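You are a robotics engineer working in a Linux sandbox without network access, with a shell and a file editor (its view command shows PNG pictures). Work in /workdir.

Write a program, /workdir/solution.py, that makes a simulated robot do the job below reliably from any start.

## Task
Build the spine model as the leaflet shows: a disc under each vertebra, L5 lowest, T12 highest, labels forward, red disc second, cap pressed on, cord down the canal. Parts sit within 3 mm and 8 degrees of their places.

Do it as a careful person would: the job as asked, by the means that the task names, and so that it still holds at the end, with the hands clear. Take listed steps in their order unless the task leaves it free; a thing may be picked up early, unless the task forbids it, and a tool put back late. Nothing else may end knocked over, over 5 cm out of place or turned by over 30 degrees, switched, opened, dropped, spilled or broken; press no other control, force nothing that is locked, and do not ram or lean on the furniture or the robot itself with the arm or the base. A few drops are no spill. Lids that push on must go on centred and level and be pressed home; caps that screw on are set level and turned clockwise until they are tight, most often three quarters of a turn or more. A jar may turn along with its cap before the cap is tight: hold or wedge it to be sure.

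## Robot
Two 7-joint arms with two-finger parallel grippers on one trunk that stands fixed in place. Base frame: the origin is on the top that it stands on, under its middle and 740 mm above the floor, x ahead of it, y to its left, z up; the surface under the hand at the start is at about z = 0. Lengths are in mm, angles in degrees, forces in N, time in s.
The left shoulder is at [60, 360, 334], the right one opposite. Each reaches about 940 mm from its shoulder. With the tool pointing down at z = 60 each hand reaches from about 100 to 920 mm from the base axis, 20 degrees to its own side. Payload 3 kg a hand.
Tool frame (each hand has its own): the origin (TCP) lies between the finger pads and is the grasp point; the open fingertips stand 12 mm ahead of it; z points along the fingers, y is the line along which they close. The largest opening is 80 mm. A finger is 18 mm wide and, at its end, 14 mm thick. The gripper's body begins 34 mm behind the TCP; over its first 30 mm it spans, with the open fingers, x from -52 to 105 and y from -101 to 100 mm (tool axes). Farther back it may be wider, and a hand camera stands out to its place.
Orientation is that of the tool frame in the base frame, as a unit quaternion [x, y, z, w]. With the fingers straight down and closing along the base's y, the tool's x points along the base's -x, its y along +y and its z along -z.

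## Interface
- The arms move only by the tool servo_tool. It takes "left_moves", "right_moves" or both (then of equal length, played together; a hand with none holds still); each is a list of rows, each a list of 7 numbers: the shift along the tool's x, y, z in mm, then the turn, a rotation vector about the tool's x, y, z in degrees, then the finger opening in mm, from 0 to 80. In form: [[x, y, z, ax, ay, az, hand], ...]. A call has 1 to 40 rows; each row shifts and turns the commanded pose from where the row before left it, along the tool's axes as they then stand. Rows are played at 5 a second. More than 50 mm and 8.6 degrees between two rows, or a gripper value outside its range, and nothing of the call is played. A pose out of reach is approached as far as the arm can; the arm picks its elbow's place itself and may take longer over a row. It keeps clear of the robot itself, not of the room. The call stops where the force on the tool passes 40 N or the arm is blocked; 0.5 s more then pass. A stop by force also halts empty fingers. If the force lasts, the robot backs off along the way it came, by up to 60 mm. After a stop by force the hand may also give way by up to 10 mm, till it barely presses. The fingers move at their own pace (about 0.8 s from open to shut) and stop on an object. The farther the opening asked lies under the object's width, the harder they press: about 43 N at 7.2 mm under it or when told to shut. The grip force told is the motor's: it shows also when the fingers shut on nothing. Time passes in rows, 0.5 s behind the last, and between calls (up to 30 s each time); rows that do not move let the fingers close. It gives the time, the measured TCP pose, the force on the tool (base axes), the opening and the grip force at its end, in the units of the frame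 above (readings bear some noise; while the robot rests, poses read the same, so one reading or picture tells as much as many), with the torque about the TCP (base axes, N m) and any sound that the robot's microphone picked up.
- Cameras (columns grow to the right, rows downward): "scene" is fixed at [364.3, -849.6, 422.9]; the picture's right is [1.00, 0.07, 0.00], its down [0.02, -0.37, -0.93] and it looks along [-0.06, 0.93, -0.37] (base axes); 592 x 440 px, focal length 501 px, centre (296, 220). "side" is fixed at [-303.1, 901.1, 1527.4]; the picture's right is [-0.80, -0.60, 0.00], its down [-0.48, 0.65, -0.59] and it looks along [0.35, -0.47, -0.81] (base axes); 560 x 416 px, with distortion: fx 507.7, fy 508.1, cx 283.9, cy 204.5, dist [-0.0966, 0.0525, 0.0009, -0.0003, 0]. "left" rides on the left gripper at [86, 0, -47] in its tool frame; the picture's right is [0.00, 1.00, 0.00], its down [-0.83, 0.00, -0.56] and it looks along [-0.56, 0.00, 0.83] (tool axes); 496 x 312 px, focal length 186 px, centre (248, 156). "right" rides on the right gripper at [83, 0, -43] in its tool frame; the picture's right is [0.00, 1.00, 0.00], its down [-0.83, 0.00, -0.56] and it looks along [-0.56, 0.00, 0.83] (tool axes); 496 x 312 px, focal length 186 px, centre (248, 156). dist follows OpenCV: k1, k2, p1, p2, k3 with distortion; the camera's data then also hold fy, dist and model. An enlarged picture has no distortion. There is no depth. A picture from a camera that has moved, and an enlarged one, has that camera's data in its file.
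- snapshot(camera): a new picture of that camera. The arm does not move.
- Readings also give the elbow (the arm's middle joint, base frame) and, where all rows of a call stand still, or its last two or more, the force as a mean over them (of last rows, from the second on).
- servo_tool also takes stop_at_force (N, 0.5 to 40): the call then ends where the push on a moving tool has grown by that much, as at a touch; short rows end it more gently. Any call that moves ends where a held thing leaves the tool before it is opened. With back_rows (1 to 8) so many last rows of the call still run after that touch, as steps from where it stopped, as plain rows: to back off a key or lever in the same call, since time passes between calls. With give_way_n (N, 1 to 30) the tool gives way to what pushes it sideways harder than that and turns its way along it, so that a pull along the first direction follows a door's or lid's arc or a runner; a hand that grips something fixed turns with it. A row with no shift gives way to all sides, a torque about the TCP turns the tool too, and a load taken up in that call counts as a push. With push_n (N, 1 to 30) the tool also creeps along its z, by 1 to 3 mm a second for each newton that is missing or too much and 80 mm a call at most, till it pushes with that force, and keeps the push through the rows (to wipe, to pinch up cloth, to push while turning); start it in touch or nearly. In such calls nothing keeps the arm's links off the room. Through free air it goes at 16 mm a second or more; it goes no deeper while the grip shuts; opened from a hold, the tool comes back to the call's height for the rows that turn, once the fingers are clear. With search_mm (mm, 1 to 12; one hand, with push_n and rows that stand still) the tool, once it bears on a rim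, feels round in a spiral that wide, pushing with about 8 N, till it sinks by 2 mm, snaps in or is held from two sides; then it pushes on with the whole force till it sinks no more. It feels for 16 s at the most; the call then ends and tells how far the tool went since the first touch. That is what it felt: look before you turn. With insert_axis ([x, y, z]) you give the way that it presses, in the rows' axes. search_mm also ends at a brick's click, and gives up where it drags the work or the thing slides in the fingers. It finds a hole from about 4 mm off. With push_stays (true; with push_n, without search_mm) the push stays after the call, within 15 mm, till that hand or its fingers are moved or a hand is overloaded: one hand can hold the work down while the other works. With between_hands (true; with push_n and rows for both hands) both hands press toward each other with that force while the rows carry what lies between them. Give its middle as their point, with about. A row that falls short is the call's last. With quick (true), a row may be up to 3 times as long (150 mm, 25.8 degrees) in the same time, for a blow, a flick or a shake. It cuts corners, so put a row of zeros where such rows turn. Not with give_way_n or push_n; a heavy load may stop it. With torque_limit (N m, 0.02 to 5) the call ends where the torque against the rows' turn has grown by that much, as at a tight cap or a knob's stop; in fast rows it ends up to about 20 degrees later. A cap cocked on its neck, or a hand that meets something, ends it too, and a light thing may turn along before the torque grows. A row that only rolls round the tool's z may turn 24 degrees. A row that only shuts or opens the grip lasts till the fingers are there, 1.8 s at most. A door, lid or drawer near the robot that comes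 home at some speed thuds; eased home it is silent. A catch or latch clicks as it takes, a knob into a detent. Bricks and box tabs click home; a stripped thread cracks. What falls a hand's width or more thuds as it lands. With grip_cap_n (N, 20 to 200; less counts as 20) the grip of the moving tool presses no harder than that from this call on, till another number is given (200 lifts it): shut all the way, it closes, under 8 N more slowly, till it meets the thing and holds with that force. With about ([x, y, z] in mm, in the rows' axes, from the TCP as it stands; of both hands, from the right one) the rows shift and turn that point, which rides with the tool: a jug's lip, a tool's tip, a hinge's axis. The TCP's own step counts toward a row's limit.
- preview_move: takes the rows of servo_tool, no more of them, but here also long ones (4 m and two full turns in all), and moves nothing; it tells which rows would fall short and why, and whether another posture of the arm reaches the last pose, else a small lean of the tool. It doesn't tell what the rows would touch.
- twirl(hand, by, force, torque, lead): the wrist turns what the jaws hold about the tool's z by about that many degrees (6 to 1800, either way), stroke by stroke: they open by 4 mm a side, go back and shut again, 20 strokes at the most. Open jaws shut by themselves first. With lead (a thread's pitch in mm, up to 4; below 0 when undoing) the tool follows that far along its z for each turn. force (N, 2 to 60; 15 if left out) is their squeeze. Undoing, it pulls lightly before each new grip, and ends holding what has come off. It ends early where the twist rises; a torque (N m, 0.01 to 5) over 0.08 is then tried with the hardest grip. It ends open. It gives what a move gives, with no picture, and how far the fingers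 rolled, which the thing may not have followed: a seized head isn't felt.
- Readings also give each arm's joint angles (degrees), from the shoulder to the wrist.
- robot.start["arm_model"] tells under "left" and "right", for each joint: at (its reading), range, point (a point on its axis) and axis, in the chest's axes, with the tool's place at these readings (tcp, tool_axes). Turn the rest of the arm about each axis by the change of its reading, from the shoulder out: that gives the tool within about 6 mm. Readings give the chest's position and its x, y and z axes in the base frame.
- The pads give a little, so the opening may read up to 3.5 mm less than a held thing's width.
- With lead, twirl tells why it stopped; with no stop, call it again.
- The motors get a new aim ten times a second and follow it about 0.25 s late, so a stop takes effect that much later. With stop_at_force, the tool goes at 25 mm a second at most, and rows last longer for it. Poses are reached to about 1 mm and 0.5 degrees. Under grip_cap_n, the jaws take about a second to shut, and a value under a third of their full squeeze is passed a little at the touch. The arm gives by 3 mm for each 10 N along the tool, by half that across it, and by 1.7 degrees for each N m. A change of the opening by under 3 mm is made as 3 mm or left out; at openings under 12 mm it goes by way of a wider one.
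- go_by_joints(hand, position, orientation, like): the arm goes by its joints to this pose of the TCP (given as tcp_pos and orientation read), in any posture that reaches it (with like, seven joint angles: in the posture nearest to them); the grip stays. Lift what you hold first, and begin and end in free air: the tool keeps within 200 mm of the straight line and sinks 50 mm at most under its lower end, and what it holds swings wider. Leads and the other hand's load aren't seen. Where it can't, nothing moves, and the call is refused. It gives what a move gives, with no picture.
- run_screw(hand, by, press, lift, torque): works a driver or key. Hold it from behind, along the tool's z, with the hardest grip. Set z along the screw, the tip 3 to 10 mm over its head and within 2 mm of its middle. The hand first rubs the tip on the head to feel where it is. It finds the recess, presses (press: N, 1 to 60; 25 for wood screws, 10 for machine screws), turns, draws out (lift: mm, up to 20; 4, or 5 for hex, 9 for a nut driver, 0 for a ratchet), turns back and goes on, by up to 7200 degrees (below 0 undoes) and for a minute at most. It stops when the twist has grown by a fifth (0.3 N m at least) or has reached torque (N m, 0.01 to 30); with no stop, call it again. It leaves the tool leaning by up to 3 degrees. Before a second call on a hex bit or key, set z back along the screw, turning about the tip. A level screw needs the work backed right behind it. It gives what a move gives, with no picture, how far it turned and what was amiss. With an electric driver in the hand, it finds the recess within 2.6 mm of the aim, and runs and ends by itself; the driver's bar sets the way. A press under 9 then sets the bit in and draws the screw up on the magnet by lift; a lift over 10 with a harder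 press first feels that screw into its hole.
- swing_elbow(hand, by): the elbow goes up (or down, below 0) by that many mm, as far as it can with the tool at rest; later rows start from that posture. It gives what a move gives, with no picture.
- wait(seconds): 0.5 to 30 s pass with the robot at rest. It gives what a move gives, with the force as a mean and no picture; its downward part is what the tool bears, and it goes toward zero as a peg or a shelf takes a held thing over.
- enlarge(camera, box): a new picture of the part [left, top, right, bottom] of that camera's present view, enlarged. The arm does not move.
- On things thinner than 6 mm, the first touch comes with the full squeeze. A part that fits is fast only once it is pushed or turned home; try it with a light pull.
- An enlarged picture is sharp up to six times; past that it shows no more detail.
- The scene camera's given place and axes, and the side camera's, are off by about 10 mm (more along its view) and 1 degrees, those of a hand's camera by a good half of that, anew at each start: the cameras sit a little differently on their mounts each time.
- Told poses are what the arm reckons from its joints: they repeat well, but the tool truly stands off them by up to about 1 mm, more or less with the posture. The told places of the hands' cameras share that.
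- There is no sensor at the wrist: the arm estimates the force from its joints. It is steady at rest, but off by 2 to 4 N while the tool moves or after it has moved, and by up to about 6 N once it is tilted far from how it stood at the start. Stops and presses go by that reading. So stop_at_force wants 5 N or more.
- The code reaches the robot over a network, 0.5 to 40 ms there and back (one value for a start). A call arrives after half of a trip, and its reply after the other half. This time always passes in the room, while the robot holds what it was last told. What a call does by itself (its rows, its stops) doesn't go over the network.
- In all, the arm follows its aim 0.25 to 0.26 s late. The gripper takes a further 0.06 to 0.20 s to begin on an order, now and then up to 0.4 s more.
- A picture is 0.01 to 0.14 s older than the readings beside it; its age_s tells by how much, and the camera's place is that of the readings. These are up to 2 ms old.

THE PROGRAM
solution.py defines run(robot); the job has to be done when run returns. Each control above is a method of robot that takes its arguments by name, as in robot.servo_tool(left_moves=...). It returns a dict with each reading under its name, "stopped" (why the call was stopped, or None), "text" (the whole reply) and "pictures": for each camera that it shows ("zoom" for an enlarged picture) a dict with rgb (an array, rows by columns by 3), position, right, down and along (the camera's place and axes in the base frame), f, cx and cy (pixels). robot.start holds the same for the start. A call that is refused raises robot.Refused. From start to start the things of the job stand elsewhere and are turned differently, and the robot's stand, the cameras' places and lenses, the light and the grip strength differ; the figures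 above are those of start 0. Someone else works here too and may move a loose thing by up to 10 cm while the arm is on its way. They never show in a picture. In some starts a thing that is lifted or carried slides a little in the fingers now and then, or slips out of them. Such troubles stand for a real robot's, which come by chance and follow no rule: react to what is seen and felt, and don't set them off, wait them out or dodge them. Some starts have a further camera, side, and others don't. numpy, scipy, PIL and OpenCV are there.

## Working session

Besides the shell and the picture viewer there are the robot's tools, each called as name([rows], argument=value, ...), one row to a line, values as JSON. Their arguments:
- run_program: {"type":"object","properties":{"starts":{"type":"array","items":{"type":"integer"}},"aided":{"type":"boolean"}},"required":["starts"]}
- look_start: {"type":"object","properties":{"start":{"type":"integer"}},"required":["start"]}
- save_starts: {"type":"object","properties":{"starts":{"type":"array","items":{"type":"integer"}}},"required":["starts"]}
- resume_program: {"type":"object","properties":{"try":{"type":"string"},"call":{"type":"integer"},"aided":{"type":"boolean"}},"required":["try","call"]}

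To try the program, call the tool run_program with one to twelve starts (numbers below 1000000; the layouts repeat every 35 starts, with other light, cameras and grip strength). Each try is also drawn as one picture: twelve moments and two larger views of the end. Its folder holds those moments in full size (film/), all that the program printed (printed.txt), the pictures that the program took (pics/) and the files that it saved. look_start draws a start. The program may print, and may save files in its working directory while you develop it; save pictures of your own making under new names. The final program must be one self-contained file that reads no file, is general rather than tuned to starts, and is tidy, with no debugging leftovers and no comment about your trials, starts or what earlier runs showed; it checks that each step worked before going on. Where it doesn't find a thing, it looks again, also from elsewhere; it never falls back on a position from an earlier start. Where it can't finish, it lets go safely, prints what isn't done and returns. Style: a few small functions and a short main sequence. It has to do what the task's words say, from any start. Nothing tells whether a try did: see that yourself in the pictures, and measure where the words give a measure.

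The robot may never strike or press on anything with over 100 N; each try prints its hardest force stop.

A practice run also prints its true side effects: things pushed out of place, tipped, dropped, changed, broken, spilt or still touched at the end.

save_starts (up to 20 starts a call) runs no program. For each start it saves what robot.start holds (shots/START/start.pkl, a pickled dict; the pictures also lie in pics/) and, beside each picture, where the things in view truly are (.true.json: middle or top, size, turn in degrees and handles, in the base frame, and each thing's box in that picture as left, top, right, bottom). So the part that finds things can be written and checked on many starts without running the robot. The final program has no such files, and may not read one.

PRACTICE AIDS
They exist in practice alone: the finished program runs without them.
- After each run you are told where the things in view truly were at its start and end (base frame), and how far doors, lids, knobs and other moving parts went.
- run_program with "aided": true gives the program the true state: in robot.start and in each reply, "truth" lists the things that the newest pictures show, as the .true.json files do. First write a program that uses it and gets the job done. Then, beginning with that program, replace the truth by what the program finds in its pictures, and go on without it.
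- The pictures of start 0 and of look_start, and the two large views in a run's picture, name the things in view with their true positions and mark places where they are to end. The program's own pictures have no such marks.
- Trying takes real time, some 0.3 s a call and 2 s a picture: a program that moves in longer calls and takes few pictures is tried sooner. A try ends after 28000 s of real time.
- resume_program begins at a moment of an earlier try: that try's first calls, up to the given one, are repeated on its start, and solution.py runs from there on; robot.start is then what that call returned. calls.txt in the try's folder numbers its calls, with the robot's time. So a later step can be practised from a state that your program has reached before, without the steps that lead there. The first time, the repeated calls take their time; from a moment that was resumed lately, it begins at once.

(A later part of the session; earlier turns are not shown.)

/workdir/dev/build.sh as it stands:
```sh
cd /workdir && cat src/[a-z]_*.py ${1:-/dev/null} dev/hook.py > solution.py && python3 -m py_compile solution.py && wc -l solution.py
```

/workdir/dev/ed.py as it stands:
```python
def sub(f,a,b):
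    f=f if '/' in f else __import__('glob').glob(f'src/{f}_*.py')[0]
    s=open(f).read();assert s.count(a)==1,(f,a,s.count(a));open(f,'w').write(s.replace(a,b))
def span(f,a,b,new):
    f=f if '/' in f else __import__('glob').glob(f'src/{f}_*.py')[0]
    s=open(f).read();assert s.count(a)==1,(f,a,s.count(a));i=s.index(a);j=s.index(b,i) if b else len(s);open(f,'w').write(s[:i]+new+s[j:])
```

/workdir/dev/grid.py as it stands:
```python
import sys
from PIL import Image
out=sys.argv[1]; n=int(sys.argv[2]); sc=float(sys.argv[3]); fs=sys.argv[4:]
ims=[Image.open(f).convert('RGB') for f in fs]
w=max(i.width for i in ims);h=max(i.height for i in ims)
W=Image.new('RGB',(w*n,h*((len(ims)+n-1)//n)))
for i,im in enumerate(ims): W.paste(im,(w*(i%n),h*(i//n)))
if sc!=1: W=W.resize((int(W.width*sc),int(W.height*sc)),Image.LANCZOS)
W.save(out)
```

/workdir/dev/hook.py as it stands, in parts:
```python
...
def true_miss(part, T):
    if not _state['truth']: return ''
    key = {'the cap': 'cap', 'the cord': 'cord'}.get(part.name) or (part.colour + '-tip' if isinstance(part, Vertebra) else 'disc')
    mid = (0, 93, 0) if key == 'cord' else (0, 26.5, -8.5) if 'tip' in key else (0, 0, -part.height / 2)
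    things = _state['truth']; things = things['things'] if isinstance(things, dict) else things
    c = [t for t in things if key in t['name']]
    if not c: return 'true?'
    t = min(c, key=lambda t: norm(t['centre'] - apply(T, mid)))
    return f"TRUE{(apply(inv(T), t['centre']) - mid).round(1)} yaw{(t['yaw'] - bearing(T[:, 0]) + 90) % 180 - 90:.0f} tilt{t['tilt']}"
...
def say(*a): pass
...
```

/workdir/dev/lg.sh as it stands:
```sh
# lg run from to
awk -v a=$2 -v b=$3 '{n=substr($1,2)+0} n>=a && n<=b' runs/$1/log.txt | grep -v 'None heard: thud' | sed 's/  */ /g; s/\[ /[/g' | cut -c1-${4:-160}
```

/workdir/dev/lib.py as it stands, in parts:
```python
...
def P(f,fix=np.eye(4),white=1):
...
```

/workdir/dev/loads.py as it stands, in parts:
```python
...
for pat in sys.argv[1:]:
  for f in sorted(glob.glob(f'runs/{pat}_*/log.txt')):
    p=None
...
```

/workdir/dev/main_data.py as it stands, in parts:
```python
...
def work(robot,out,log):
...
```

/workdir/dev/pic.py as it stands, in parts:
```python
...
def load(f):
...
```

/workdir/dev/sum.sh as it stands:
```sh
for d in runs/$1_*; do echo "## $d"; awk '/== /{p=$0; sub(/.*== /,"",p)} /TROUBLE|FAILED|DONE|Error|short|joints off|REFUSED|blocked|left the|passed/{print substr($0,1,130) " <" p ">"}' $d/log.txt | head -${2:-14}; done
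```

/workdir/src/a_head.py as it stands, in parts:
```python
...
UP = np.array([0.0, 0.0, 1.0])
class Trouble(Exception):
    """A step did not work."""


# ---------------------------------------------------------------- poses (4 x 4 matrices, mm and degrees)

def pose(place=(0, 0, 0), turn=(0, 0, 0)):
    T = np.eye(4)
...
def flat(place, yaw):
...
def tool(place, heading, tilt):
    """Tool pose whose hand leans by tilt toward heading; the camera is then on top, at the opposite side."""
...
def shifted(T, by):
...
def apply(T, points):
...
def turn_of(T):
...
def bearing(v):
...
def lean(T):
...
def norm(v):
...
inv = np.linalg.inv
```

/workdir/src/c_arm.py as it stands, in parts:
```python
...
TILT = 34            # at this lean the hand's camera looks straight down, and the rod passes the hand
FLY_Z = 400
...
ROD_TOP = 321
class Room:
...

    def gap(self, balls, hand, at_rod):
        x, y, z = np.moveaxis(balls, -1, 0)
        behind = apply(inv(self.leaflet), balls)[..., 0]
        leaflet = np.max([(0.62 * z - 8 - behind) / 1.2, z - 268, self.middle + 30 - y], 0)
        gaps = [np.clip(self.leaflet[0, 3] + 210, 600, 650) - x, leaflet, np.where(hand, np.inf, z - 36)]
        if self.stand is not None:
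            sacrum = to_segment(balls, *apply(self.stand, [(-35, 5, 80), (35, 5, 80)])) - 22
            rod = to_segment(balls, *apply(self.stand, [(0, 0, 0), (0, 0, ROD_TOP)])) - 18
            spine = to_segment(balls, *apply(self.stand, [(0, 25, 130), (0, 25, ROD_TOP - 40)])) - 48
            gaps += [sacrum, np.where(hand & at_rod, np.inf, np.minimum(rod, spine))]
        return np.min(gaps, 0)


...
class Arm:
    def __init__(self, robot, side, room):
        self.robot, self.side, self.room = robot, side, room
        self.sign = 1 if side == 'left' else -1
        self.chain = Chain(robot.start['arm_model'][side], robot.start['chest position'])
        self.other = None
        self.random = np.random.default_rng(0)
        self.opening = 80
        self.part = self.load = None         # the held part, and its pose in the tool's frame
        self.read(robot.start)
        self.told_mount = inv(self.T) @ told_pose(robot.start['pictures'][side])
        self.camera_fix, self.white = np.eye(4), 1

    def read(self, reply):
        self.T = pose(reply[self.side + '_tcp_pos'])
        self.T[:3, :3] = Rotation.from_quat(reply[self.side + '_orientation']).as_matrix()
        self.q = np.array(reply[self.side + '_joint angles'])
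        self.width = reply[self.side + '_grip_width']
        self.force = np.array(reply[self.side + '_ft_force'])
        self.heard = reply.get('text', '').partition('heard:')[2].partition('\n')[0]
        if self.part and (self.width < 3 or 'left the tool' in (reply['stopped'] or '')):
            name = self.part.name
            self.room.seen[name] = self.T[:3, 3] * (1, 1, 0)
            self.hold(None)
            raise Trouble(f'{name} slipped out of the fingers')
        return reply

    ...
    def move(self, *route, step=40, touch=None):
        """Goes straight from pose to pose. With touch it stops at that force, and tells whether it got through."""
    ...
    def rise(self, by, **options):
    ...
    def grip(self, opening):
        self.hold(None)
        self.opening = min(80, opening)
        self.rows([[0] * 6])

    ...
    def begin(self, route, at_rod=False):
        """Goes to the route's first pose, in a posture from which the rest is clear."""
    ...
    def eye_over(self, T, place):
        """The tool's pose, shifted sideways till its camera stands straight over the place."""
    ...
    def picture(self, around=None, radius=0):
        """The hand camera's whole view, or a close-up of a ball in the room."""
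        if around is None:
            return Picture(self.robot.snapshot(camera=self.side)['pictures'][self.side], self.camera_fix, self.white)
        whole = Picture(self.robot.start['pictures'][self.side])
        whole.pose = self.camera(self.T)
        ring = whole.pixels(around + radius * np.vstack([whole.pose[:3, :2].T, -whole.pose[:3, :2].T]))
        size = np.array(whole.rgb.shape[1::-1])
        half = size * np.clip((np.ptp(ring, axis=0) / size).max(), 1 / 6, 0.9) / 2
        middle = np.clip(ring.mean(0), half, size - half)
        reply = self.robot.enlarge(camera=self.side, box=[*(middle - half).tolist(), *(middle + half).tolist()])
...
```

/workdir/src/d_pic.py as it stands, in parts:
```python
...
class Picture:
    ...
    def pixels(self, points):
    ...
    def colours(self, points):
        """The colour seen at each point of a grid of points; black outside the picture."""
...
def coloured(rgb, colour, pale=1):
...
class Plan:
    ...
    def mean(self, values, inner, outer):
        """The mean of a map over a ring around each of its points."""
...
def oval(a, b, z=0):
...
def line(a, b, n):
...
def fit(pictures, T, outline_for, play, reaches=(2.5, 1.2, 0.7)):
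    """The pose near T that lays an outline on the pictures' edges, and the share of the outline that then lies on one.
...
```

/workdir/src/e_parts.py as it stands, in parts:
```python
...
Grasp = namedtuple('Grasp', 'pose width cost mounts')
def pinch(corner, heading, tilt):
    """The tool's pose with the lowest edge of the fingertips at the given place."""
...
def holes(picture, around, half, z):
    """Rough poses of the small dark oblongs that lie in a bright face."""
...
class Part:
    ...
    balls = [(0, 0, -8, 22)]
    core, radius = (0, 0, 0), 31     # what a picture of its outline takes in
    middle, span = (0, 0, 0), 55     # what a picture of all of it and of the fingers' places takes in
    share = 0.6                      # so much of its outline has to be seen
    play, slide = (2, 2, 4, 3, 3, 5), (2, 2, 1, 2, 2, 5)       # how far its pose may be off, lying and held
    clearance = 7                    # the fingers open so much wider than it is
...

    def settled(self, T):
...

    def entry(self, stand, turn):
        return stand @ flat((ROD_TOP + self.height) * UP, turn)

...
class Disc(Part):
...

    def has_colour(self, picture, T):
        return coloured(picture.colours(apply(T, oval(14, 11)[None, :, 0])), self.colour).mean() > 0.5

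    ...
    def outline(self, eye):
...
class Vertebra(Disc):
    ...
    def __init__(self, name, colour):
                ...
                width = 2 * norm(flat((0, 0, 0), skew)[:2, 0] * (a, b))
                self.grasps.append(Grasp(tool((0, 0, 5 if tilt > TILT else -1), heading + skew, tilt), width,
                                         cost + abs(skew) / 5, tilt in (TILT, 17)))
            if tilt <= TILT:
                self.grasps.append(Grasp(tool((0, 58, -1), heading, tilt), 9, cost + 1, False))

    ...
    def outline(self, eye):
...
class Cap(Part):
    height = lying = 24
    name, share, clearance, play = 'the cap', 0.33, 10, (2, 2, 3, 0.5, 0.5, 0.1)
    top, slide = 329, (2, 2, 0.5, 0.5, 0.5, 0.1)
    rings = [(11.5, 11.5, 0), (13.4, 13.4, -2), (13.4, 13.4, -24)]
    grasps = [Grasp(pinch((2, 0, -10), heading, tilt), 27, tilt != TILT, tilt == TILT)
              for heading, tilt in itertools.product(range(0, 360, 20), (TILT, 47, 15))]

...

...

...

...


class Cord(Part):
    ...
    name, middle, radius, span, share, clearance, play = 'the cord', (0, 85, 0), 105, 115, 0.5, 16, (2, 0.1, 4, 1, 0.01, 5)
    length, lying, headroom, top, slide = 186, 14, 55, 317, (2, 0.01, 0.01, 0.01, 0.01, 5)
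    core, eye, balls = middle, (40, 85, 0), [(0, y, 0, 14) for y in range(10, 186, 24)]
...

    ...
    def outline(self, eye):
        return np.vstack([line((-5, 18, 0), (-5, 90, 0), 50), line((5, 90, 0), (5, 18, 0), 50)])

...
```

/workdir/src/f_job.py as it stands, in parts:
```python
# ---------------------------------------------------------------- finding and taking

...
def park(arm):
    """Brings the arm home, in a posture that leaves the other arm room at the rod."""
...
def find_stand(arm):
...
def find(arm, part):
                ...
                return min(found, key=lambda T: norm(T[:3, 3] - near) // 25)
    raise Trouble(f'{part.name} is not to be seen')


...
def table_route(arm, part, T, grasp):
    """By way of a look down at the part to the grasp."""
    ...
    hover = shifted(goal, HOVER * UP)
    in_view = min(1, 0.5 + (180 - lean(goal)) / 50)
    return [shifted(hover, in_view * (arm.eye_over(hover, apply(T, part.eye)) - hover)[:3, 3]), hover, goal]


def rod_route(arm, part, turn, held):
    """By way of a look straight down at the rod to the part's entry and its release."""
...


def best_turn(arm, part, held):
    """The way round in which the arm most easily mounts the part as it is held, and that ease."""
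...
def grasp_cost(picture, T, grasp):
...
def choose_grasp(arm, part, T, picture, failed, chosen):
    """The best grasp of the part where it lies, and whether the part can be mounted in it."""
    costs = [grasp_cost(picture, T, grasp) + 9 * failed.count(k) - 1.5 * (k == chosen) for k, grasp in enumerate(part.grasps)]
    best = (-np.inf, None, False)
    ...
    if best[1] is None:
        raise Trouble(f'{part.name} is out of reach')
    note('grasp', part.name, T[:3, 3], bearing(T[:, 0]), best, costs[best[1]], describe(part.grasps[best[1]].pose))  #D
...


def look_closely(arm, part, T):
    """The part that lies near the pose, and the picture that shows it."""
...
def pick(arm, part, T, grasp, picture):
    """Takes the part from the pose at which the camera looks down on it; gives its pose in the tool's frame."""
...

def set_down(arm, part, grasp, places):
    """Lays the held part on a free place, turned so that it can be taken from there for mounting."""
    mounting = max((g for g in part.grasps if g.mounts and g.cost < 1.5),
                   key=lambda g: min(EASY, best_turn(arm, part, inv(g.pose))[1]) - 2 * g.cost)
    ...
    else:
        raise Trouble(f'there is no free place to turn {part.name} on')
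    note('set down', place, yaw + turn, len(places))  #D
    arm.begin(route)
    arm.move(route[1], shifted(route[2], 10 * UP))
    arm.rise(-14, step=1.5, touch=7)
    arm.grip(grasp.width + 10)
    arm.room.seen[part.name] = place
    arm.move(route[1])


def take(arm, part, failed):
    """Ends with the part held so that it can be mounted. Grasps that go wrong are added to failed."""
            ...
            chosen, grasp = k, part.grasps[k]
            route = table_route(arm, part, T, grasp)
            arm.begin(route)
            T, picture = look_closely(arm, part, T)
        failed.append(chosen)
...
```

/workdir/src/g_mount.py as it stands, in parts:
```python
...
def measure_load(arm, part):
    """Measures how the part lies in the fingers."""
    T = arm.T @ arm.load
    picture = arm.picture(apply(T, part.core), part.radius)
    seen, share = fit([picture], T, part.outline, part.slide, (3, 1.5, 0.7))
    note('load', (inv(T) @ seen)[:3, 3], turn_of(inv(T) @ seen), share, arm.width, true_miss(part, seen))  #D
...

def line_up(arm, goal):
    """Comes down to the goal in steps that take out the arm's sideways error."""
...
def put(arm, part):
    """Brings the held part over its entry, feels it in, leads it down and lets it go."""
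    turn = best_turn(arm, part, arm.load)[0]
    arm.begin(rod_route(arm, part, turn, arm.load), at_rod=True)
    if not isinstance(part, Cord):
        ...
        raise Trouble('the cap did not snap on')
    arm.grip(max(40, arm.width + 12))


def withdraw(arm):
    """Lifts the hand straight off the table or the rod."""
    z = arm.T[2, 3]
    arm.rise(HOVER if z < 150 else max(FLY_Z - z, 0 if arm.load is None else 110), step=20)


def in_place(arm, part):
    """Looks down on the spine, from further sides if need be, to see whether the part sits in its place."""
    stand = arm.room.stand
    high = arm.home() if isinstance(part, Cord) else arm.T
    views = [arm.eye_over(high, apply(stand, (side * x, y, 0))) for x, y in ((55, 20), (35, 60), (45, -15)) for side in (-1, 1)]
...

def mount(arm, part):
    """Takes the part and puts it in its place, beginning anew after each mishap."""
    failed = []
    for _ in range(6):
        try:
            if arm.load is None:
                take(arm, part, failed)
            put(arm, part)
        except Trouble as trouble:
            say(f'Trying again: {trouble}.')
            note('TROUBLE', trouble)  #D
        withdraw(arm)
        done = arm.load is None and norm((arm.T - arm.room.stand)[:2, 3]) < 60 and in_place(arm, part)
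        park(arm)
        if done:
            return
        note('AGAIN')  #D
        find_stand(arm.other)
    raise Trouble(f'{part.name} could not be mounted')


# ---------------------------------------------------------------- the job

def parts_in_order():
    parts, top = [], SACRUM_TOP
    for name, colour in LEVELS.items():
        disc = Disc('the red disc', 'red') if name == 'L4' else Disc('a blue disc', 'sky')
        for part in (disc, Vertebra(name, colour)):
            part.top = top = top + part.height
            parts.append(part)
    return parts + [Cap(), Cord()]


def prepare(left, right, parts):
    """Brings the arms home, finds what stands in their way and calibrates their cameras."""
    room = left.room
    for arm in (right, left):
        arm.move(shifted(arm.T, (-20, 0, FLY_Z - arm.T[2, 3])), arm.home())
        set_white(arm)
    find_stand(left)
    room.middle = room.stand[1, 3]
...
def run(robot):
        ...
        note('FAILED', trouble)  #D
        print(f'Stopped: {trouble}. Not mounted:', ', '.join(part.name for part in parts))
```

View /workdir/pics/a.png

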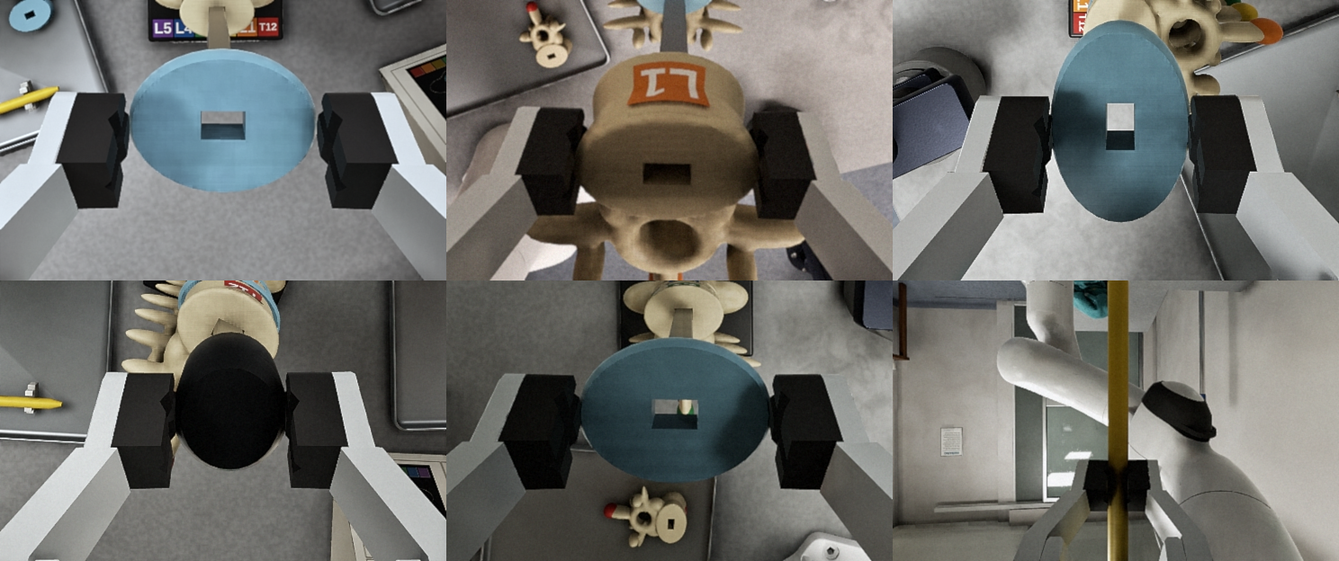

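```bash
cd /workdir && sh dev/lg.sh 020_start13 175 202; for r in 020_start9 020_start11; do grep -B3 -A8 "left the tool" runs/$r/log.txt | cut -c1-150 | sed 's/  */ /g' | grep -v "way\|swung"; done; sh dev/lg.sh 020_start8 505 562 130 | grep -v "way\|swung"; cat dev/fake.py dev/feas4.py
```

```text
[178 185s] lined up [-0.17 0.18 5.37] [0. -0.24 0.31]
[179 188s] entered [0.13 0.08 -9.63] [-0.9 0.5 2.4] 31.6
[180 192s] led [0.03 0.08 0.57] [-0.6 0.4 2.7] 31.6 margin [32.38]
[187 204s] == L4
[192 205s] grasp L4 [239.97 338.01 27.92] 11.5 (4.9, 24.0, 1.0) 5.0 y0 h-70 t17
[192 205s] way 29 1.98 76.75 112.15
[201 222s] joints off [74. 29. -54. 149. -153. -30. 117.] [81. 34. -63. 151. -141. -32. 103.] [-1.2] [267.31 294.56 71.92]
[201 222s] swung left -1.51 1.98 1 [81. 34. -63. 151. -141. -32. 103.]
[241 248s] pick [229.28 449.93 29. ] [-1.1 -0.77] -93.76 0.92 TRUE[ 0.1 -0.5 -0. ] yaw-0 tilt0
[243 253s] grip 48.2 48.66 [0.02 0.67 0.05] margin [25.8]
[245 257s] ! go_by_joints stopped (left hand): the held thing left the tool; the commanded pose is now the measured one
[245 257s] TROUBLE L4 slipped out of the fingers
[252 267s] park left 21.29 190.0 [ 35.7 -21.5 -45.7 121.8 -17.9 108.1 -3.2]
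[252 267s] AGAIN
[256 272s] stand [211.83 66.57] 115.56
[263 278s] grasp L4 [277.54 430.49 27.98] -104.78 (12.0, 0.0, 1.0) 0.0 y0 h90 t34
[266 281s] grasp L4 [277.15 430.94 28.12] -104.04 (13.5, 0.0, 1.0) -1.5 y0 h90 t34
[268 283s] pick [277.17 430.97 28.9 ] [-0.76 -1.02] -104.01 0.93 TRUE[-0.4 -0.9 -0.1] yaw0 tilt0
[337 349s] rod [337.59 48.34] 71.39 [ 0.09 0.65 322.33] 0.01 1.0
[339 350s] load [ 0.25 0.39 -0.38] [-0.59 -0.77 -0.47] 0.26 44.2 TRUE[-0.6 0. -6.5] yaw0 tilt2
[343 353s] lined up [0.26 0.05 5.05] [0.13 0.09 0.12]
[344 355s] ! servo_tool stopped in row 6 (right hand): the held thing left the tool; the commanded pose is now the measured one
[344 355s] TROUBLE a blue disc slipped out of the fingers
[350 361s] == L3
[355 363s] grasp L3 [330.38 249.82 27.97] -86.09 (12.0, 0.0, 1.0) 0.0 y0 h90 t34
[358 368s] grasp L3 [330.17 249.66 28. ] -86.35 (13.5, 0.0, 1.0) -1.5 y0 h90 t34
[360 369s] pick [330.27 249.62 28.31] [-2.16 -0.04] -86.11 0.79 TRUE[ 0.4 -0.4 1.2] yaw0 tilt0
[362 375s] grip 45.9 46.32 [-0.37 0.08 -0.48] margin [32.39]
[506 564s] grasp a blue disc [258.07 -342.17 13.61] -167.99 (6.1, 27.0, 1.0) 5.93 y0 h180 t34
[509 569s] grasp a blue disc [258.13 -342.01 14.01] -166.69 (6.8, 27.0, 1.0) 5.23 y0 h180 t34
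[511 572s] pick [258.09 -342.14 13.99] [-0.09 0.48] -166.72 0.95 TRUE[0.1 -0.2 0. ] yaw-0 tilt0
[512 575s] ! servo_tool stopped in row 15 (right hand): the force on the tool changed by as much as was asked; the commanded pose 
[512 575s] TROUBLE the fingers did not get down to a blue disc
[515 580s] AGAIN
[519 585s] stand [218.64 7.8 ] 3.77
[526 591s] grasp a blue disc [257.96 -342.14 13.59] -167.68 (3.1, 30.0, 1.0) 8.89 y0 h158 t34
[529 596s] grasp a blue disc [258.15 -342.08 13.99] -166.65 (4.0, 30.0, 1.0) 7.96 y0 h158 t34
[531 599s] pick [258.13 -342.02 14. ] [1. 0.34] -166.65 1.0 TRUE[0.2 -0.1 0. ] yaw-0 tilt0
[532 603s] ! servo_tool stopped in row 15 (right hand): the force on the tool changed by as much as was asked; the commanded pose 
[532 603s] TROUBLE the fingers did not get down to a blue disc
[535 607s] AGAIN
[539 612s] stand [218.18 7.61] 3.84
[546 618s] grasp a blue disc [258.16 -342.27 13.63] -167.89 (3.1, 6.0, 1.0) 8.87 y1 h112 t34
[554 628s] grasp a blue disc [257.93 -341.87 13.94] -166.68 (3.2, 6.0, 1.0) 8.82 y1 h112 t34
[556 631s] pick [257.94 -342.03 14.49] [-0.21 -0.02] -166.65 0.94 TRUE[-0.1 0. -0.5] yaw-0 tilt0
[557 635s] ! servo_tool stopped in row 16 (right hand): the force on the tool changed by as much as was asked; the commanded pose 
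[557 635s] TROUBLE the fingers did not get down to a blue disc
exec(open('dev/lib.py').read())
import pickle
def note(*a): pass
class Fake:
    Refused=KeyError
    def __init__(s,n): s.start=pickle.load(open(f'shots/{n}/start.pkl','rb'))
def world(n):
    r=Fake(n);room=Room();L,R=Arm(r,'left',room),Arm(r,'right',room);L.other=R;R.other=L
    th={}
    for f in glob.glob(f'shots/{n}/pics/*.true.json'):
        for t in json.load(open(f))['things']: th[(t['name'],tuple(t['centre']))]=t
    th=list(th.values());st=[t for t in th if 'sacrum' in t['name']][0]
    room.stand=flat((*st['centre'][:2],0),st['yaw'])@pose((0,-10,0));room.middle=room.stand[1,3]
    vx=max(t['centre'][0] for t in th if 'vert' in t['name'])
    room.leaflet=flat((vx+80,room.middle+300,0),0)
    for A in (L,R): A.q=A.chain.solve(A.home(),[0,-18,0,125,0,106,0])[0][0];A.T=A.home()
    for A in (L,R):
        q,least=A.postures([A.home()]);q=np.vstack([A.q,q[least>min(24,least.max()-1)]])
        rm=np.minimum((to_segment(A.chain.balls(q),*apply(room.stand,[(0,0,250),(0,0,550)]))-A.chain.radii).min(1),190)
        A.q=q[np.argmax(rm-0.05*norm(q-A.q))]
    return room,L,R,th
exec(open('dev/fake.py').read())
for n in map(int,sys.argv[1:]):
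    room,L,R,th=world(n);ps=parts_in_order();V,D=ps[1],ps[0]
    o=f'{n:2d} {room.stand[:2,3].round()} {bearing(room.stand[:,0]):.0f} V'
    for k in (0,4,8,12): o+=f' {L.ease(rod_route(L,V,0,inv(V.grasps[k].pose)),True):.0f}'
    o+=' D'
    for k in (0,18): o+=f' {max(R.ease(rod_route(R,D,t,inv(D.grasps[k].pose)),True) for t in D.turns):.0f}'
    o+=f' cord {best_turn(R,ps[-1],inv(Cord.grasps[0].pose))[1]:.0f} |'
    for t in th:
        if 'vert' in t['name']:
            T=flat((*t['centre'][:2],28),t['yaw'])@pose((0,-26.5,0))
            o+=' '+'/'.join(f'{min(30,L.ease(table_route(L,V,T,V.grasps[k]))):.0f}' for k in (0,4,8,12)).replace('-1','-')
    print(o,flush=True)
```

```bash
cd /workdir && rm -f pics/a.png; python3 dev/pp.py 3 0.9 020_13:185,203 020_8:509,511 020_11:587 020_31:272
```

```text
(no output)
```

View /workdir/pics/a.png

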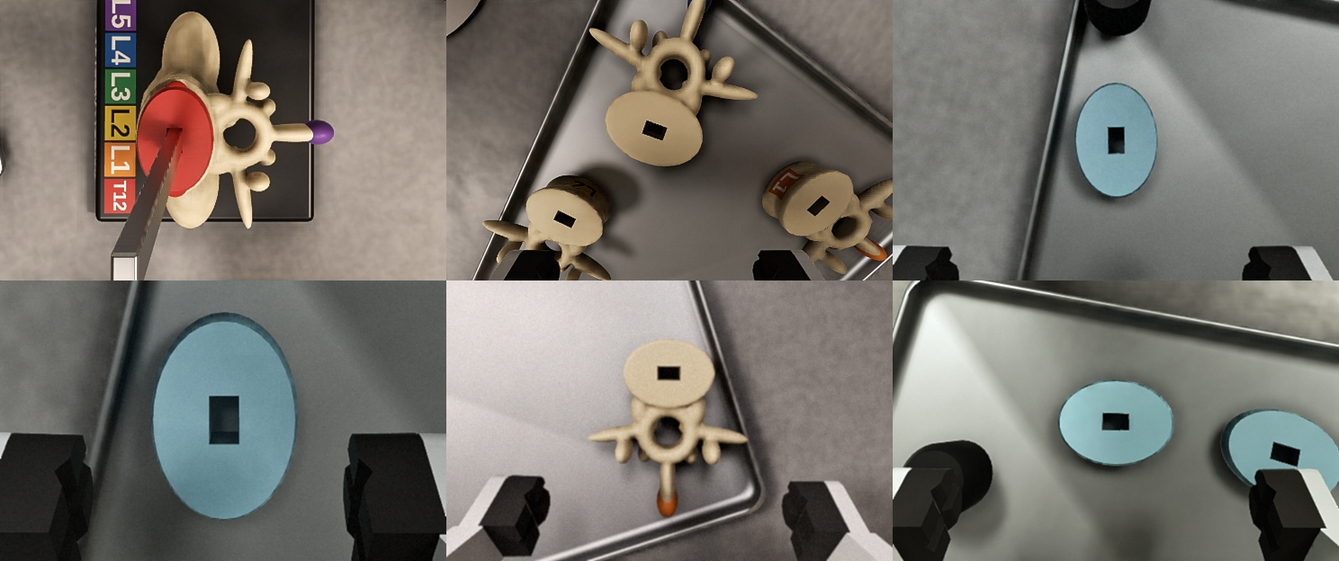

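```bash
cd /workdir && cat > dev/recs.py <<'E'
exec(open('dev/lib.py').read())
import pickle,os
def recs(pats,by):
    for pat in pats:
        for d in sorted(glob.glob(f'runs/{pat}')):
            if not os.path.exists(d+'/rec.pkl'): continue
            n=[int(l.split()[0]) for l in open(f'{d}/calls.txt') if 'enlarge' in l or 'snapshot' in l]
            fs=sorted([f for f in glob.glob(f'{d}/pics/*.png') if '/000_' not in f],key=lambda f:int(os.path.basename(f).split('_')[0]))
            files=dict(zip(n,fs));f=open(d+'/rec.pkl','rb')
            while True:
                try: r=pickle.load(f)
                except Exception: break
                if r['by'] in by and r['n'] in files:
                    r['file']=files[r['n']];r['id']=f"{d[5:].replace('start','')}:{r['n']}";yield r
PARTS={p.name:p for p in parts_in_order()}
def pic_of(r): return P(r['file'],r['fix'],r['white'])
def miss(r,part,T):
    key = {'the cap': 'cap', 'the cord': 'cord'}.get(part.name) or (part.colour + '-tip' if isinstance(part, Vertebra) else 'disc')
    mid = (0, 93, 0) if key == 'cord' else (0, 26.5, -8.5) if 'tip' in key else (0, 0, -part.height / 2)
    things = r['truth']; things = things['things'] if isinstance(things, dict) else things
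    t = min([t for t in things if key in t['name']], key=lambda t: norm(t['centre'] - apply(T, mid)))
    H=flat((0,0,0),bearing(r['tool'][:,1])-90)
    return np.append(apply(inv(H),t['centre']-apply(T,mid)),(t['yaw'] - bearing(T[:, 0]) + 90) % 180 - 90)
E
cat > dev/v7.py <<'E'
exec(open('dev/recs.py').read())
import time
out={}
for r in recs(['018_*','019_*','020_*'],['measure_load']):
    part=PARTS[r['part']]
    if isinstance(part,Cord): continue
    p=pic_of(r);T=r['tool']@r['load'];k=type(part).__name__
    for name,play in (('old',part.slide),('z2',(1.5,1.5,2,*part.slide[3:])),('z4',(1,1,4,*part.slide[3:])),('z4t',(1,1,4,*np.array(part.slide[3:])*(2,2,1)))):
        seen,share=fit([p],T,part.outline,play,(3,1.5,0.7))
        m=miss(r,part,seen);out.setdefault((k,name),[]).append([*m,share])
        if name=='z4' and (np.abs(m[:3]).max()>2.2 or share<0.5): print(r['id'],k,m,share.round(2))
for k in sorted(out):
    v=np.array(out[k]);v=v[np.abs(v[:,:2]).max(1)<6];print(k,len(v),v.mean(0),v.std(0))
E
OMP_NUM_THREADS=1 timeout 550 python3 dev/v7.py
```

```text
020_11:339 Disc [-1.76 -0.39 -2.56 -0.07] 0.47
020_11:761 Cap [ -0.89   0.18   4.41 -81.8 ] 0.75
020_31:723 Cap [-0.92 -0.06  3.96 88.14] 0.81
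020_32:474 Vertebra [  5.27 -13.42  -2.11 -28.85] 0.36
020_32:498 Vertebra [  4.06 -14.71  -3.76 -30.6 ] 0.31
020_32:522 Vertebra [  2.87 -15.23  -2.07 -32.51] 0.25
020_7:456 Vertebra [-0.91  0.09  2.66  0.04] 0.49
020_7:531 Vertebra [-0.14 -0.87  2.67  0.75] 0.57
020_7:574 Cap [-0.17 -0.11  4.33 26.92] 0.72
020_8:722 Cap [-1.01 -0.37  3.95 -9.74] 0.69
020_9:639 Cap [ -0.9    0.07   5.05 -51.87] 0.64
('Cap', 'old') 5 [-0.4  -0.13  2.75 -5.67  0.58] [ 0.53  0.15  1.37 59.68  0.11]
('Cap', 'z2') 5 [-0.76 -0.06  4.29 -5.67  0.71] [ 0.33  0.17  0.43 59.68  0.04]
('Cap', 'z4') 5 [-0.78 -0.06  4.34 -5.67  0.72] [ 0.31  0.19  0.4  59.68  0.06]
('Cap', 'z4t') 5 [-0.67 -0.06  4.14 -5.67  0.73] [ 0.32  0.2   0.43 59.68  0.03]
('Disc', 'old') 40 [ 0.6   0.01 -0.81 -0.17  0.81] [0.48 0.59 1.2  0.55 0.13]
('Disc', 'z2') 40 [ 0.58  0.01 -0.72 -0.14  0.83] [0.57 0.58 0.85 0.54 0.11]
('Disc', 'z4') 40 [ 0.56  0.01 -0.67 -0.16  0.83] [0.59 0.58 0.79 0.52 0.1 ]
('Disc', 'z4t') 40 [ 0.56  0.01 -0.69 -0.17  0.83] [0.59 0.58 0.82 0.56 0.1 ]
('Vertebra', 'old') 37 [-0.61 -0.05  0.8   0.18  0.67] [0.54 0.59 0.74 0.65 0.07]
('Vertebra', 'z2') 37 [-0.68 -0.03  0.91  0.17  0.67] [0.56 0.66 0.8  0.78 0.08]
('Vertebra', 'z4') 37 [-0.63 -0.12  0.85  0.03  0.67] [0.52 0.57 0.83 0.59 0.08]
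('Vertebra', 'z4t') 37 [-0.63 -0.11  0.85  0.05  0.67] [0.52 0.59 0.82 0.64 0.08]
```

```bash
cd /workdir && cat > dev/v8.py <<'E'
exec(open('dev/recs.py').read())
from PIL import ImageDraw
ims=[];cap=PARTS['the cap']
for r in recs(['020_*'],['measure_load','pick']):
    if r['part']!='the cap': continue
    p=pic_of(r);T=r['tool']@r['load'] if r['load'] is not None else r['T']
    m=miss(r,cap,T);T=shifted(T,m[2]*UP)
    seen,share=fit([p],T,cap.outline,(3,3,.01,.1,.1,.1),(3,1.5,0.7))
    print(r['id'],r['by'],m[2].round(1),share.round(2),miss(r,cap,seen)[:3])
    o=cap.outline(apply(inv(seen),p.pose[:3,3]));px=p.pixels(apply(seen,o[:,0]))
    im=Image.fromarray(u8(255*(p.rgb/255)**0.45)).resize((992,624),Image.BICUBIC);d=ImageDraw.Draw(im)
    for x,y in px*2: d.ellipse((x-1,y-1,x+1,y+1),fill='red')
    c=px.mean(0)*2;ims.append(np.array(im.crop((int(c[0])-190,int(c[1])-210,int(c[0])+190,int(c[1])+210))))
t=[t for t in (r['truth']['things'] if isinstance(r['truth'],dict) else r['truth'])]
Image.fromarray(np.hstack(ims[:4])).save('pics/a.png')
print([ (t['name'],t['size']) for t in json.load(open(glob.glob('shots/0/pics/*scene*.true.json')[0]))['things'] if 'cap' in t['name'] or 'cord' in t['name']])
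E
rm -f pics/a.png; OMP_NUM_THREADS=1 python3 dev/v8.py
```

```text
020_11:744 pick -0.5 0.53 [ 1.16 -1.22  0.  ]
020_11:761 measure_load 3.5 0.53 [0.14 0.1  0.01]
020_31:705 pick 3.7 0.6 [-0.26  0.01  0.  ]
020_31:723 measure_load 1.0 0.5 [-0.03 -0.13  0.  ]
020_7:558 pick -0.5 0.5 [ 0.46 -0.25  0.  ]
020_7:574 measure_load 0.8 0.43 [ 0.77 -0.21 -0.  ]
020_8:692 pick 0.1 0.88 [-0.16  0.41  0.  ]
020_8:711 pick 3.9 0.5 [-0.7   0.05  0.  ]
020_8:722 measure_load 3.5 0.44 [-0.24 -0.29  0.  ]
020_9:625 pick 3.7 0.53 [ 0.3 -0.5  0. ]
020_9:639 measure_load 4.0 0.57 [ 0.32 -0.23  0.  ]
[('spinal cord rod', [21.0, 21.0, 186.0]), ('end cap', [27.0, 27.0, 24.0])]
```

View /workdir/pics/a.png

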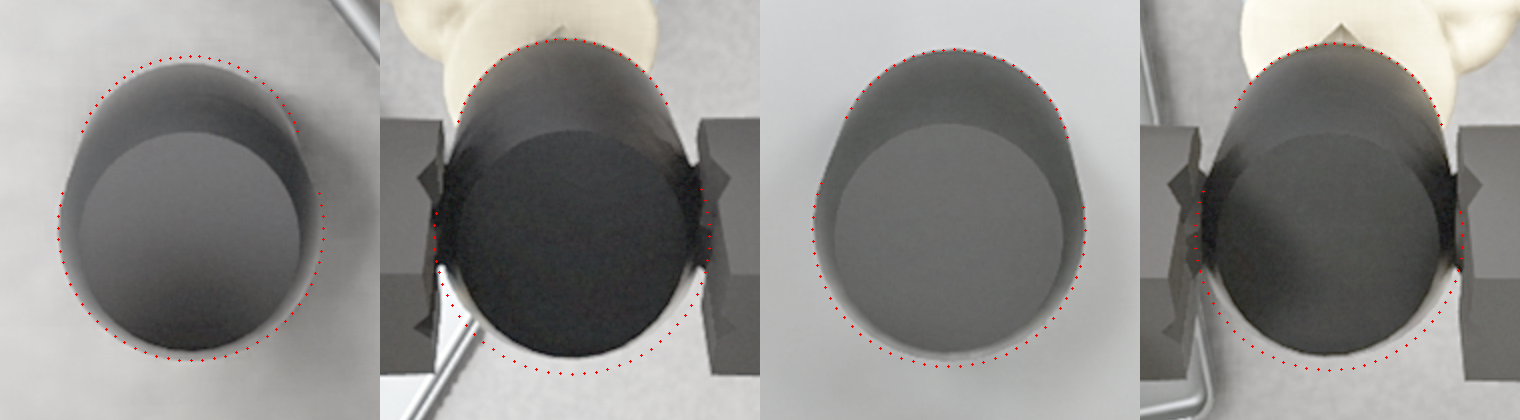

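```bash
cd /workdir && cat > dev/v8.py <<'E'
exec(open('dev/recs.py').read())
cap=PARTS['the cap'];D=[]
for r in recs(['020_*'],['measure_load','pick']):
    if r['part']!='the cap': continue
    p=pic_of(r);T=r['tool']@r['load'] if r['load'] is not None else r['T']
    m=miss(r,cap,T);D.append((r,p,shifted(T,m[2]*UP)))
for rt,h,rr,rb in [(11,4,13.4,13.4),(11,6,13.4,13.4),(10.6,4,13.4,13.4),(10.6,6,13.4,13.4),(11,5,13.2,13.2),(11,4,13,13.4),(11,6,13,13.4),(11,8,13.4,13.4),(11,4,13,13),(10.8,5,13.2,13.4)]:
    cap.rings=[(rt,rt,0),(rr,rr,-h),(rb,rb,-24)];v=[]
    for r,p,T in D:
        seen,share=fit([p],T,cap.outline,(2,2,4,.3,.3,.1),(3,1.5,0.7));v.append([*miss(r,cap,seen)[:3],share])
    print(rt,h,rr,rb,np.mean(v,0),np.std(v,0))
E
OMP_NUM_THREADS=1 python3 dev/v8.py
```

```text
11 4 13.4 13.4 [-0.09 -0.19  0.69  0.82] [0.34 0.36 0.82 0.11]
11 6 13.4 13.4 [ 0.14 -0.2  -0.89  0.86] [0.42 0.37 1.85 0.09]
10.6 4 13.4 13.4 [-0.09 -0.19  0.69  0.82] [0.34 0.36 0.82 0.11]
10.6 6 13.4 13.4 [ 0.26 -0.21 -1.42  0.86] [0.4  0.37 1.4  0.09]
11 5 13.2 13.2 [ 0.49 -0.22 -1.5   0.85] [0.43 0.36 1.84 0.1 ]
11 4 13 13.4 [ 0.08 -0.2  -0.5   0.82] [0.36 0.33 1.92 0.11]
11 6 13 13.4 [ 0.28 -0.21 -1.76  0.82] [0.47 0.32 2.81 0.07]
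11 8 13.4 13.4 [ 0.21 -0.19 -1.44  0.84] [0.45 0.33 2.4  0.06]
11 4 13 13 [ 0.84 -0.25 -2.08  0.82] [0.44 0.35 1.87 0.11]
10.8 5 13.2 13.4 [ 0.19 -0.21 -1.05  0.83] [0.38 0.35 1.69 0.11]
```

```bash
cd /workdir && python3 - <<'E'
exec(open('dev/ed.py').read())
sub('e',"    rings = [(11.5, 11.5, 0), (13.4, 13.4, -2), (13.4, 13.4, -24)]\n    grasps = [Grasp(pinch((2, 0, -10)","    rings = [(10.9, 10.9, 0), (13.4, 13.4, -4.5), (13.4, 13.4, -24)]\n    grasps = [Grasp(pinch((2, 0, -12)")
sub('e',"'the cap', 0.33, 10,","'the cap', 0.45, 10,")
sub('e',"top, slide = 329, (2, 2, 0.5, 0.5, 0.5, 0.1)","top, slide = 329, (1, 1, 3, 0.5, 0.5, 0.1)")
sub('e',"(2, 2, 4, 3, 3, 5), (2, 2, 1, 2, 2, 5) ","(2, 2, 4, 3, 3, 5), (1, 1, 4, 3, 3, 5) ")
sub('e',"    core, radius = (0, 0, 0), 31     # what a picture of its outline takes in\n","    core, radius = (0, 0, 0), 31     # what a picture of its outline takes in\n    details = [(core, radius)]       # the close-ups that tell how it lies in the fingers\n")
sub('e',"5 if tilt > TILT else -1)","5 if tilt > TILT else 1.5)")
sub('e',"tool((0, 58, -1), heading","tool((0, 58, 0), heading")
sub('e',"186, 14, 55, 317, (2, 0.01, 0.01, 0.01, 0.01, 5)","186, 14, 55, 317, (2, 0.01, 8, 4, 0.01, 5)\n    details = [((0, 30, 0), 7), ((0, 80, 0), 7)]")
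sub('e',"        return np.vstack([line((-5, 18, 0), (-5, 90, 0), 50), line((5, 90, 0), (5, 18, 0), 50)])",
"        return np.vstack([line((-x, y - 1.6 * x, 0), (-x, y + 1.6 * x, 0), 25) for x in (-5, 5) for (_, y, _), _ in self.details])")
span('f',"    in_view = min(1,","def rod_route","""    short = max(0, lean(goal) + TILT - 180)        # by so many degrees the camera looks back toward the fingers
    look = arm.eye_over(shifted(hover, short * UP), apply(T, part.eye) + 2.3 * short * goal[:3, 0])
    return [look, hover, goal]


""")
span('g',"    picture = arm.picture(apply(T, part.core), part.radius)\n    seen, share = fit([picture], T, part.outline","def line_up","""    pictures = [arm.picture(apply(T, point), radius) for point, radius in part.details]
    seen, share = fit(pictures, T, part.outline, part.slide, (3, 1.5, 0.7))
    for guess in part.slid(pictures[0], T) if share < 0.75 else []:
        other, other_share = fit(pictures, guess, part.outline, part.slide, (3, 1.5, 0.7))
        if other_share > share + 0.1:
            seen, share = other, other_share
    note('load', (inv(T) @ seen)[:3, 3], turn_of(inv(T) @ seen), share, arm.width, true_miss(part, seen))  #D
    if share < 0.6 * part.share:
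        raise Trouble(f'{part.name} lies askew in the fingers')
    arm.hold(part, inv(arm.T) @ seen)


""")
sub('e',"""    def entry(self, stand, turn):
        return stand @ flat((ROD_TOP""","""    def slid(self, picture, T):
        \"\"\"Rough poses to which it may have slid in the fingers.\"\"\"
        return [T @ pose(-depth * UP) for depth in (3, 6, 9)]

    def entry(self, stand, turn):
        return stand @ flat((ROD_TOP""")
sub('e',"""    def has_colour(self, picture, T):
        return coloured(picture.colours(apply(T, oval(14, 11)""","""    def slid(self, picture, T):
        found = [hole for depth in (0, 5) for hole in holes(picture, T[:3, 3], 22, T[2, 3] - depth)]
        return super().slid(picture, T) + [hole @ flat((0, 0, 0), 180 * (hole[:, 0] @ T[:, 0] < 0)) for hole in found]

    def has_colour(self, picture, T):
        return coloured(picture.colours(apply(T, oval(14, 11)""")
E
cat > dev/v7.py <<'E'
exec(open('dev/recs.py').read())
out={}
class A:
    def hold(s,p,l): s.load=l
def true_miss(*a): return ''
def note(*a): global last; last=a
for r in recs(sys.argv[1:],['measure_load']):
    part=PARTS[r['part']]
    if isinstance(part,Cord): continue
    p=pic_of(r);k=type(part).__name__;a=A();a.T=r['tool'];a.load=r['load'];a.picture=lambda *x:p;a.width=0
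    try: measure_load(a,part)
    except Trouble as e: print(r['id'],e)
    m=miss(r,part,a.T@a.load);share=last[3];out.setdefault(k,[]).append([*m,share])
    if (np.abs(m[:3]).max()>2.2 or share<0.55 or norm(last[1])>4 or norm(last[2])>8): print(r['id'],k,m,share.round(2),last[1],last[2])
for k in sorted(out):
    v=np.array(out[k]);print(k,len(v),v.mean(0),v.std(0))
E
OMP_NUM_THREADS=1 timeout 550 python3 dev/v7.py '020_*'
```

```text
020_11:339 Disc [ 0.46 -0.27 -0.5   0.55] 0.93 [ 0.08  0.78 -6.42] [-0.13  0.17 -0.87]
020_11:627 Vertebra [-0.69  0.59  2.25  0.05] 0.64 [ 0.64  1.86 -1.89] [-7.45  0.08  0.33]
020_31:323 Disc [ 0.21  0.26 -2.22 -0.47] 0.88 [ 0.14 -1.13  1.51] [-0.94  0.14  0.33]
020_32:126 Vertebra [-1.91  0.65  0.29  0.94] 0.54 [ 0.5   0.72 -0.11] [-0.25 -1.03 -0.27]
020_32:311 Vertebra [-1.05  0.25  0.54  0.49] 0.53 [-0.01  0.61 -0.15] [-0.68 -0.53  0.04]
020_32:474 Vertebra [ 1.05  0.51 -3.81 -0.35] 0.54 [-0.8   6.64 -3.  ] [  2.48  -0.25 -19.44]
020_32:498 Vertebra [ 0.27  0.35 -3.73 -0.02] 0.52 [ 1.66  6.61 -2.38] [ -0.09  -0.28 -28.03]
020_32:522 Vertebra [-0.1  -0.05 -2.56 -0.1 ] 0.49 [ 1.97  5.78 -2.01] [ -0.97  -0.6  -28.67]
020_7:456 Vertebra [-0.98 -0.16  2.75 -0.17] 0.57 [-0.23  0.77 -1.53] [-1.28 -0.7  -0.09]
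020_8:358 Disc [ 0.16 -0.02 -0.66 -1.56] 0.79 [ 0.75 -0.42 -4.84] [-1.82 -0.74  0.11]
Cap 5 [ 0.   -0.12  0.77 -5.67  0.75] [ 0.31  0.15  0.34 59.68  0.05]
Disc 40 [ 0.62  0.01 -0.62 -0.16  0.85] [0.46 0.58 0.75 0.57 0.09]
Vertebra 40 [-0.54 -0.1   0.5   0.04  0.66] [0.6  0.58 1.34 0.58 0.08]
```

```bash
cd /workdir && python3 - <<'E'
exec(open('dev/ed.py').read())
sub('a','''    """A step did not work."""
''','''    """A step did not work."""


class Astray(Trouble):
    """The arm does not see or reach a part."""
''')
sub('c',"""        self.width = reply[self.side + '_grip_width']
""","""        before, self.width = self.width, reply[self.side + '_grip_width']
""")
sub('c',"        self.opening = 80\n","        self.opening = self.width = 80\n        self.heard = ''                      # the sounds since the fingers last opened or shut\n        self.way_back = None                 # the route to where the held part was taken\n")
sub('c',"self.heard = reply.get(","self.heard += reply.get(")
sub('c',"(self.width < 3 or 'left the tool'","(self.width < 3 or self.width < before - 2 and 'left the tool'")
sub('c',"        self.opening = min(80, opening)\n","        self.opening, self.heard = min(80, opening), ''\n")
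sub('f',"raise Trouble(f'{part.name} is not to be seen')","raise Astray(f'the {arm.side} camera does not see {part.name}')")
sub('f',"raise Trouble(f'{part.name} is out of reach')","raise Astray(f'the {arm.side} arm does not reach {part.name}')")
span('f',"def set_down(","    mounting = max(",'''def set_down(arm, route):
    """Lowers the held part till it touches at the route's end, and lets it go."""
    arm.begin(route)
    arm.move(route[1], shifted(route[2], 20 * UP))
    arm.rise(-24, step=1.5, touch=7)
    arm.room.seen[arm.part.name] = apply(arm.T @ arm.load, arm.part.middle)
    arm.grip(arm.width + 11)
    arm.move(route[1])


def turning_route(arm, part, grasp, places):
    """A route that lays the held part on a free place, turned so that it can be taken from there for mounting."""
''')
span('f',"""            break
    else:
        raise Trouble(f'there is no free""","def take(","""            note('set down', place, yaw + turn, len(places))  #D
            return route
    raise Trouble(f'there is no free place to turn {part.name} on')


""")
sub('f',"        set_down(arm, part, grasp, places)\n","        set_down(arm, turning_route(arm, part, grasp, places))\n")
sub('f',"""            route = table_route(arm, part, T, grasp)
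            arm.begin(route)
""","""            arm.way_back = table_route(arm, part, T, grasp)
            arm.begin(arm.way_back)
""")
sub('g',"""    turn = best_turn(arm, part, arm.load)[0]
""","""    turn, ease = best_turn(arm, part, arm.load)
""") if 0 else None
span('g',"def withdraw(arm)","def in_place",'''def withdraw(arm):
    """Lifts the hand straight off the rod or the table."""
    z = arm.T[2, 3]
    if arm.room.at_rod(arm.T[:3, 3]):
        arm.rise(max(0, FLY_Z + 70 * bool(arm.part) - z), step=20)
    elif z < 80:
        arm.rise(80 - z, step=5, touch=25)


''')
span('g',"def mount(arm","# ------------------------------------------------",'''def mount(arm, part):
    """Takes the part, puts it in its place and checks it there; begins anew after each mishap."""
    room, failed, tries_in_hand = arm.room, [], 0
    for attempt in range(12):
        try:
            if attempt:
                withdraw(arm)
                if not arm.part and room.at_rod(room.seen.get(part.name, UP)) and in_place(arm, part):
                    del room.seen[part.name]
                    break
                note('AGAIN')  #D
                park(arm)
                find_stand(arm.other)
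            if arm.part and tries_in_hand > 1:
                set_down(arm, arm.way_back)
            if not arm.part:
                tries_in_hand = 0
                take(arm, part, failed)
            tries_in_hand += 1
            put(arm, part)
        except Trouble as trouble:
            say(f'Trying again: {trouble}.')
            note('TROUBLE', trouble)  #D
            arm = arm.other if isinstance(trouble, Astray) else arm
    else:
        raise Trouble(f'{part.name} could not be mounted')
    park(arm)


def let_go(arm):
    """Puts back what the arm holds and takes the hand away."""
    try:
        withdraw(arm)
        if arm.part:
            set_down(arm, arm.way_back)
        park(arm)
    except Trouble as trouble:
        print(f'While letting go: {trouble}.')


''')
sub('g',"    arm.grip(max(40, arm.width + 12))\n","    arm.grip(max(40, arm.width + 12))\n    arm.room.seen[part.name] = arm.room.stand[:3, 3]\n")
sub('g',"""join(part.name for part in parts))
""","""join(part.name for part in parts))
        let_go(left)
        let_go(right)
""")
sub('c',"    def gap(self, balls","""    def at_rod(self, place):
        return self.stand is not None and norm(place[:2] - self.stand[:2, 3]) < 60

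    def gap(self, balls""")
E
sed -n '/^def take/,$p' src/f_job.py
```

```text
def take(arm, part, failed):
    """Ends with the part held so that it can be mounted. Grasps that go wrong are added to failed."""
    for _ in range(4):
        arm.opening = 80
        T, chosen = part.settled(find(arm, part)), None
        picture = arm.picture(apply(T, part.middle), part.span)
        places = free_places(arm, part.span - 6)
        for _ in range(4):
            arm.room.seen[part.name] = apply(T, part.middle)
            k, mounts = choose_grasp(arm, part, T, picture, failed, chosen)
            if k == chosen:
                break
            chosen, grasp = k, part.grasps[k]
            arm.way_back = table_route(arm, part, T, grasp)
            arm.begin(arm.way_back)
            T, picture = look_closely(arm, part, T)
        failed.append(chosen)
        pick(arm, part, T, grasp, picture)
        failed.clear()
        if mounts:
            return
        set_down(arm, turning_route(arm, part, grasp, places))
    raise Trouble(f'{part.name} could not be taken the right way round')
```

```bash
cd /workdir && python3 - <<'E'
exec(open('dev/ed.py').read())
sub('f',"""            arm.begin(arm.way_back)
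            T, picture = look_closely(arm, part, T)
        failed.append(chosen)
        pick(arm, part, T, grasp, picture)
        failed.clear()
""","""            failed.append((chosen, T))
            arm.begin(arm.way_back)
            T, picture = look_closely(arm, part, T)
            failed.pop()
        failed.append((chosen, T))
        pick(arm, part, T, grasp, picture)
        failed.pop()
""")
sub('f',"Grasps that go wrong are added to failed.","A grasp that goes wrong stays in failed, with its place.")
sub('f',"    costs = [grasp_cost(picture, T, grasp) + 9 * failed.count(k)","    failed = [k for k, where in failed if norm((where - T)[:3, 3]) < 10]\n    costs = [grasp_cost(picture, T, grasp) + 9 * failed.count(k)")
E
sh dev/lg.sh 020_start8 560 590 130 | grep -v "way\|swung"; sed -i 's/|joints off//' dev/sum.sh; sh dev/build.sh
```

```text
[564 644s] park right 85.1 190.0 [-52.7 -23.3 39.5 125.3 3.7 105.5 -20.2]
[564 644s] AGAIN
[568 648s] stand [218.19 7.69] 3.82
[575 655s] grasp a blue disc [258.25 -343.07 13.56] -167.18 (2.1, 1.0, 0.0) 2.93 y5 h90 t47
[582 664s] grasp a blue disc [257.9 -342.95 13.98] -166.42 (3.1, 1.0, 0.0) 1.89 y5 h90 t47
[584 666s] pick [257.98 -342.93 14.03] [0.75 -0.59] -166.56 1.0 TRUE[-0.1 0. -0. ] yaw-0 tilt0
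[586 671s] grip 44.8 46.0 [-0.26 -0.26 -0.67] margin [13.94]
[587 672s] set down [310. -269.03 2. ] -166.56 63
1290 solution.py
```

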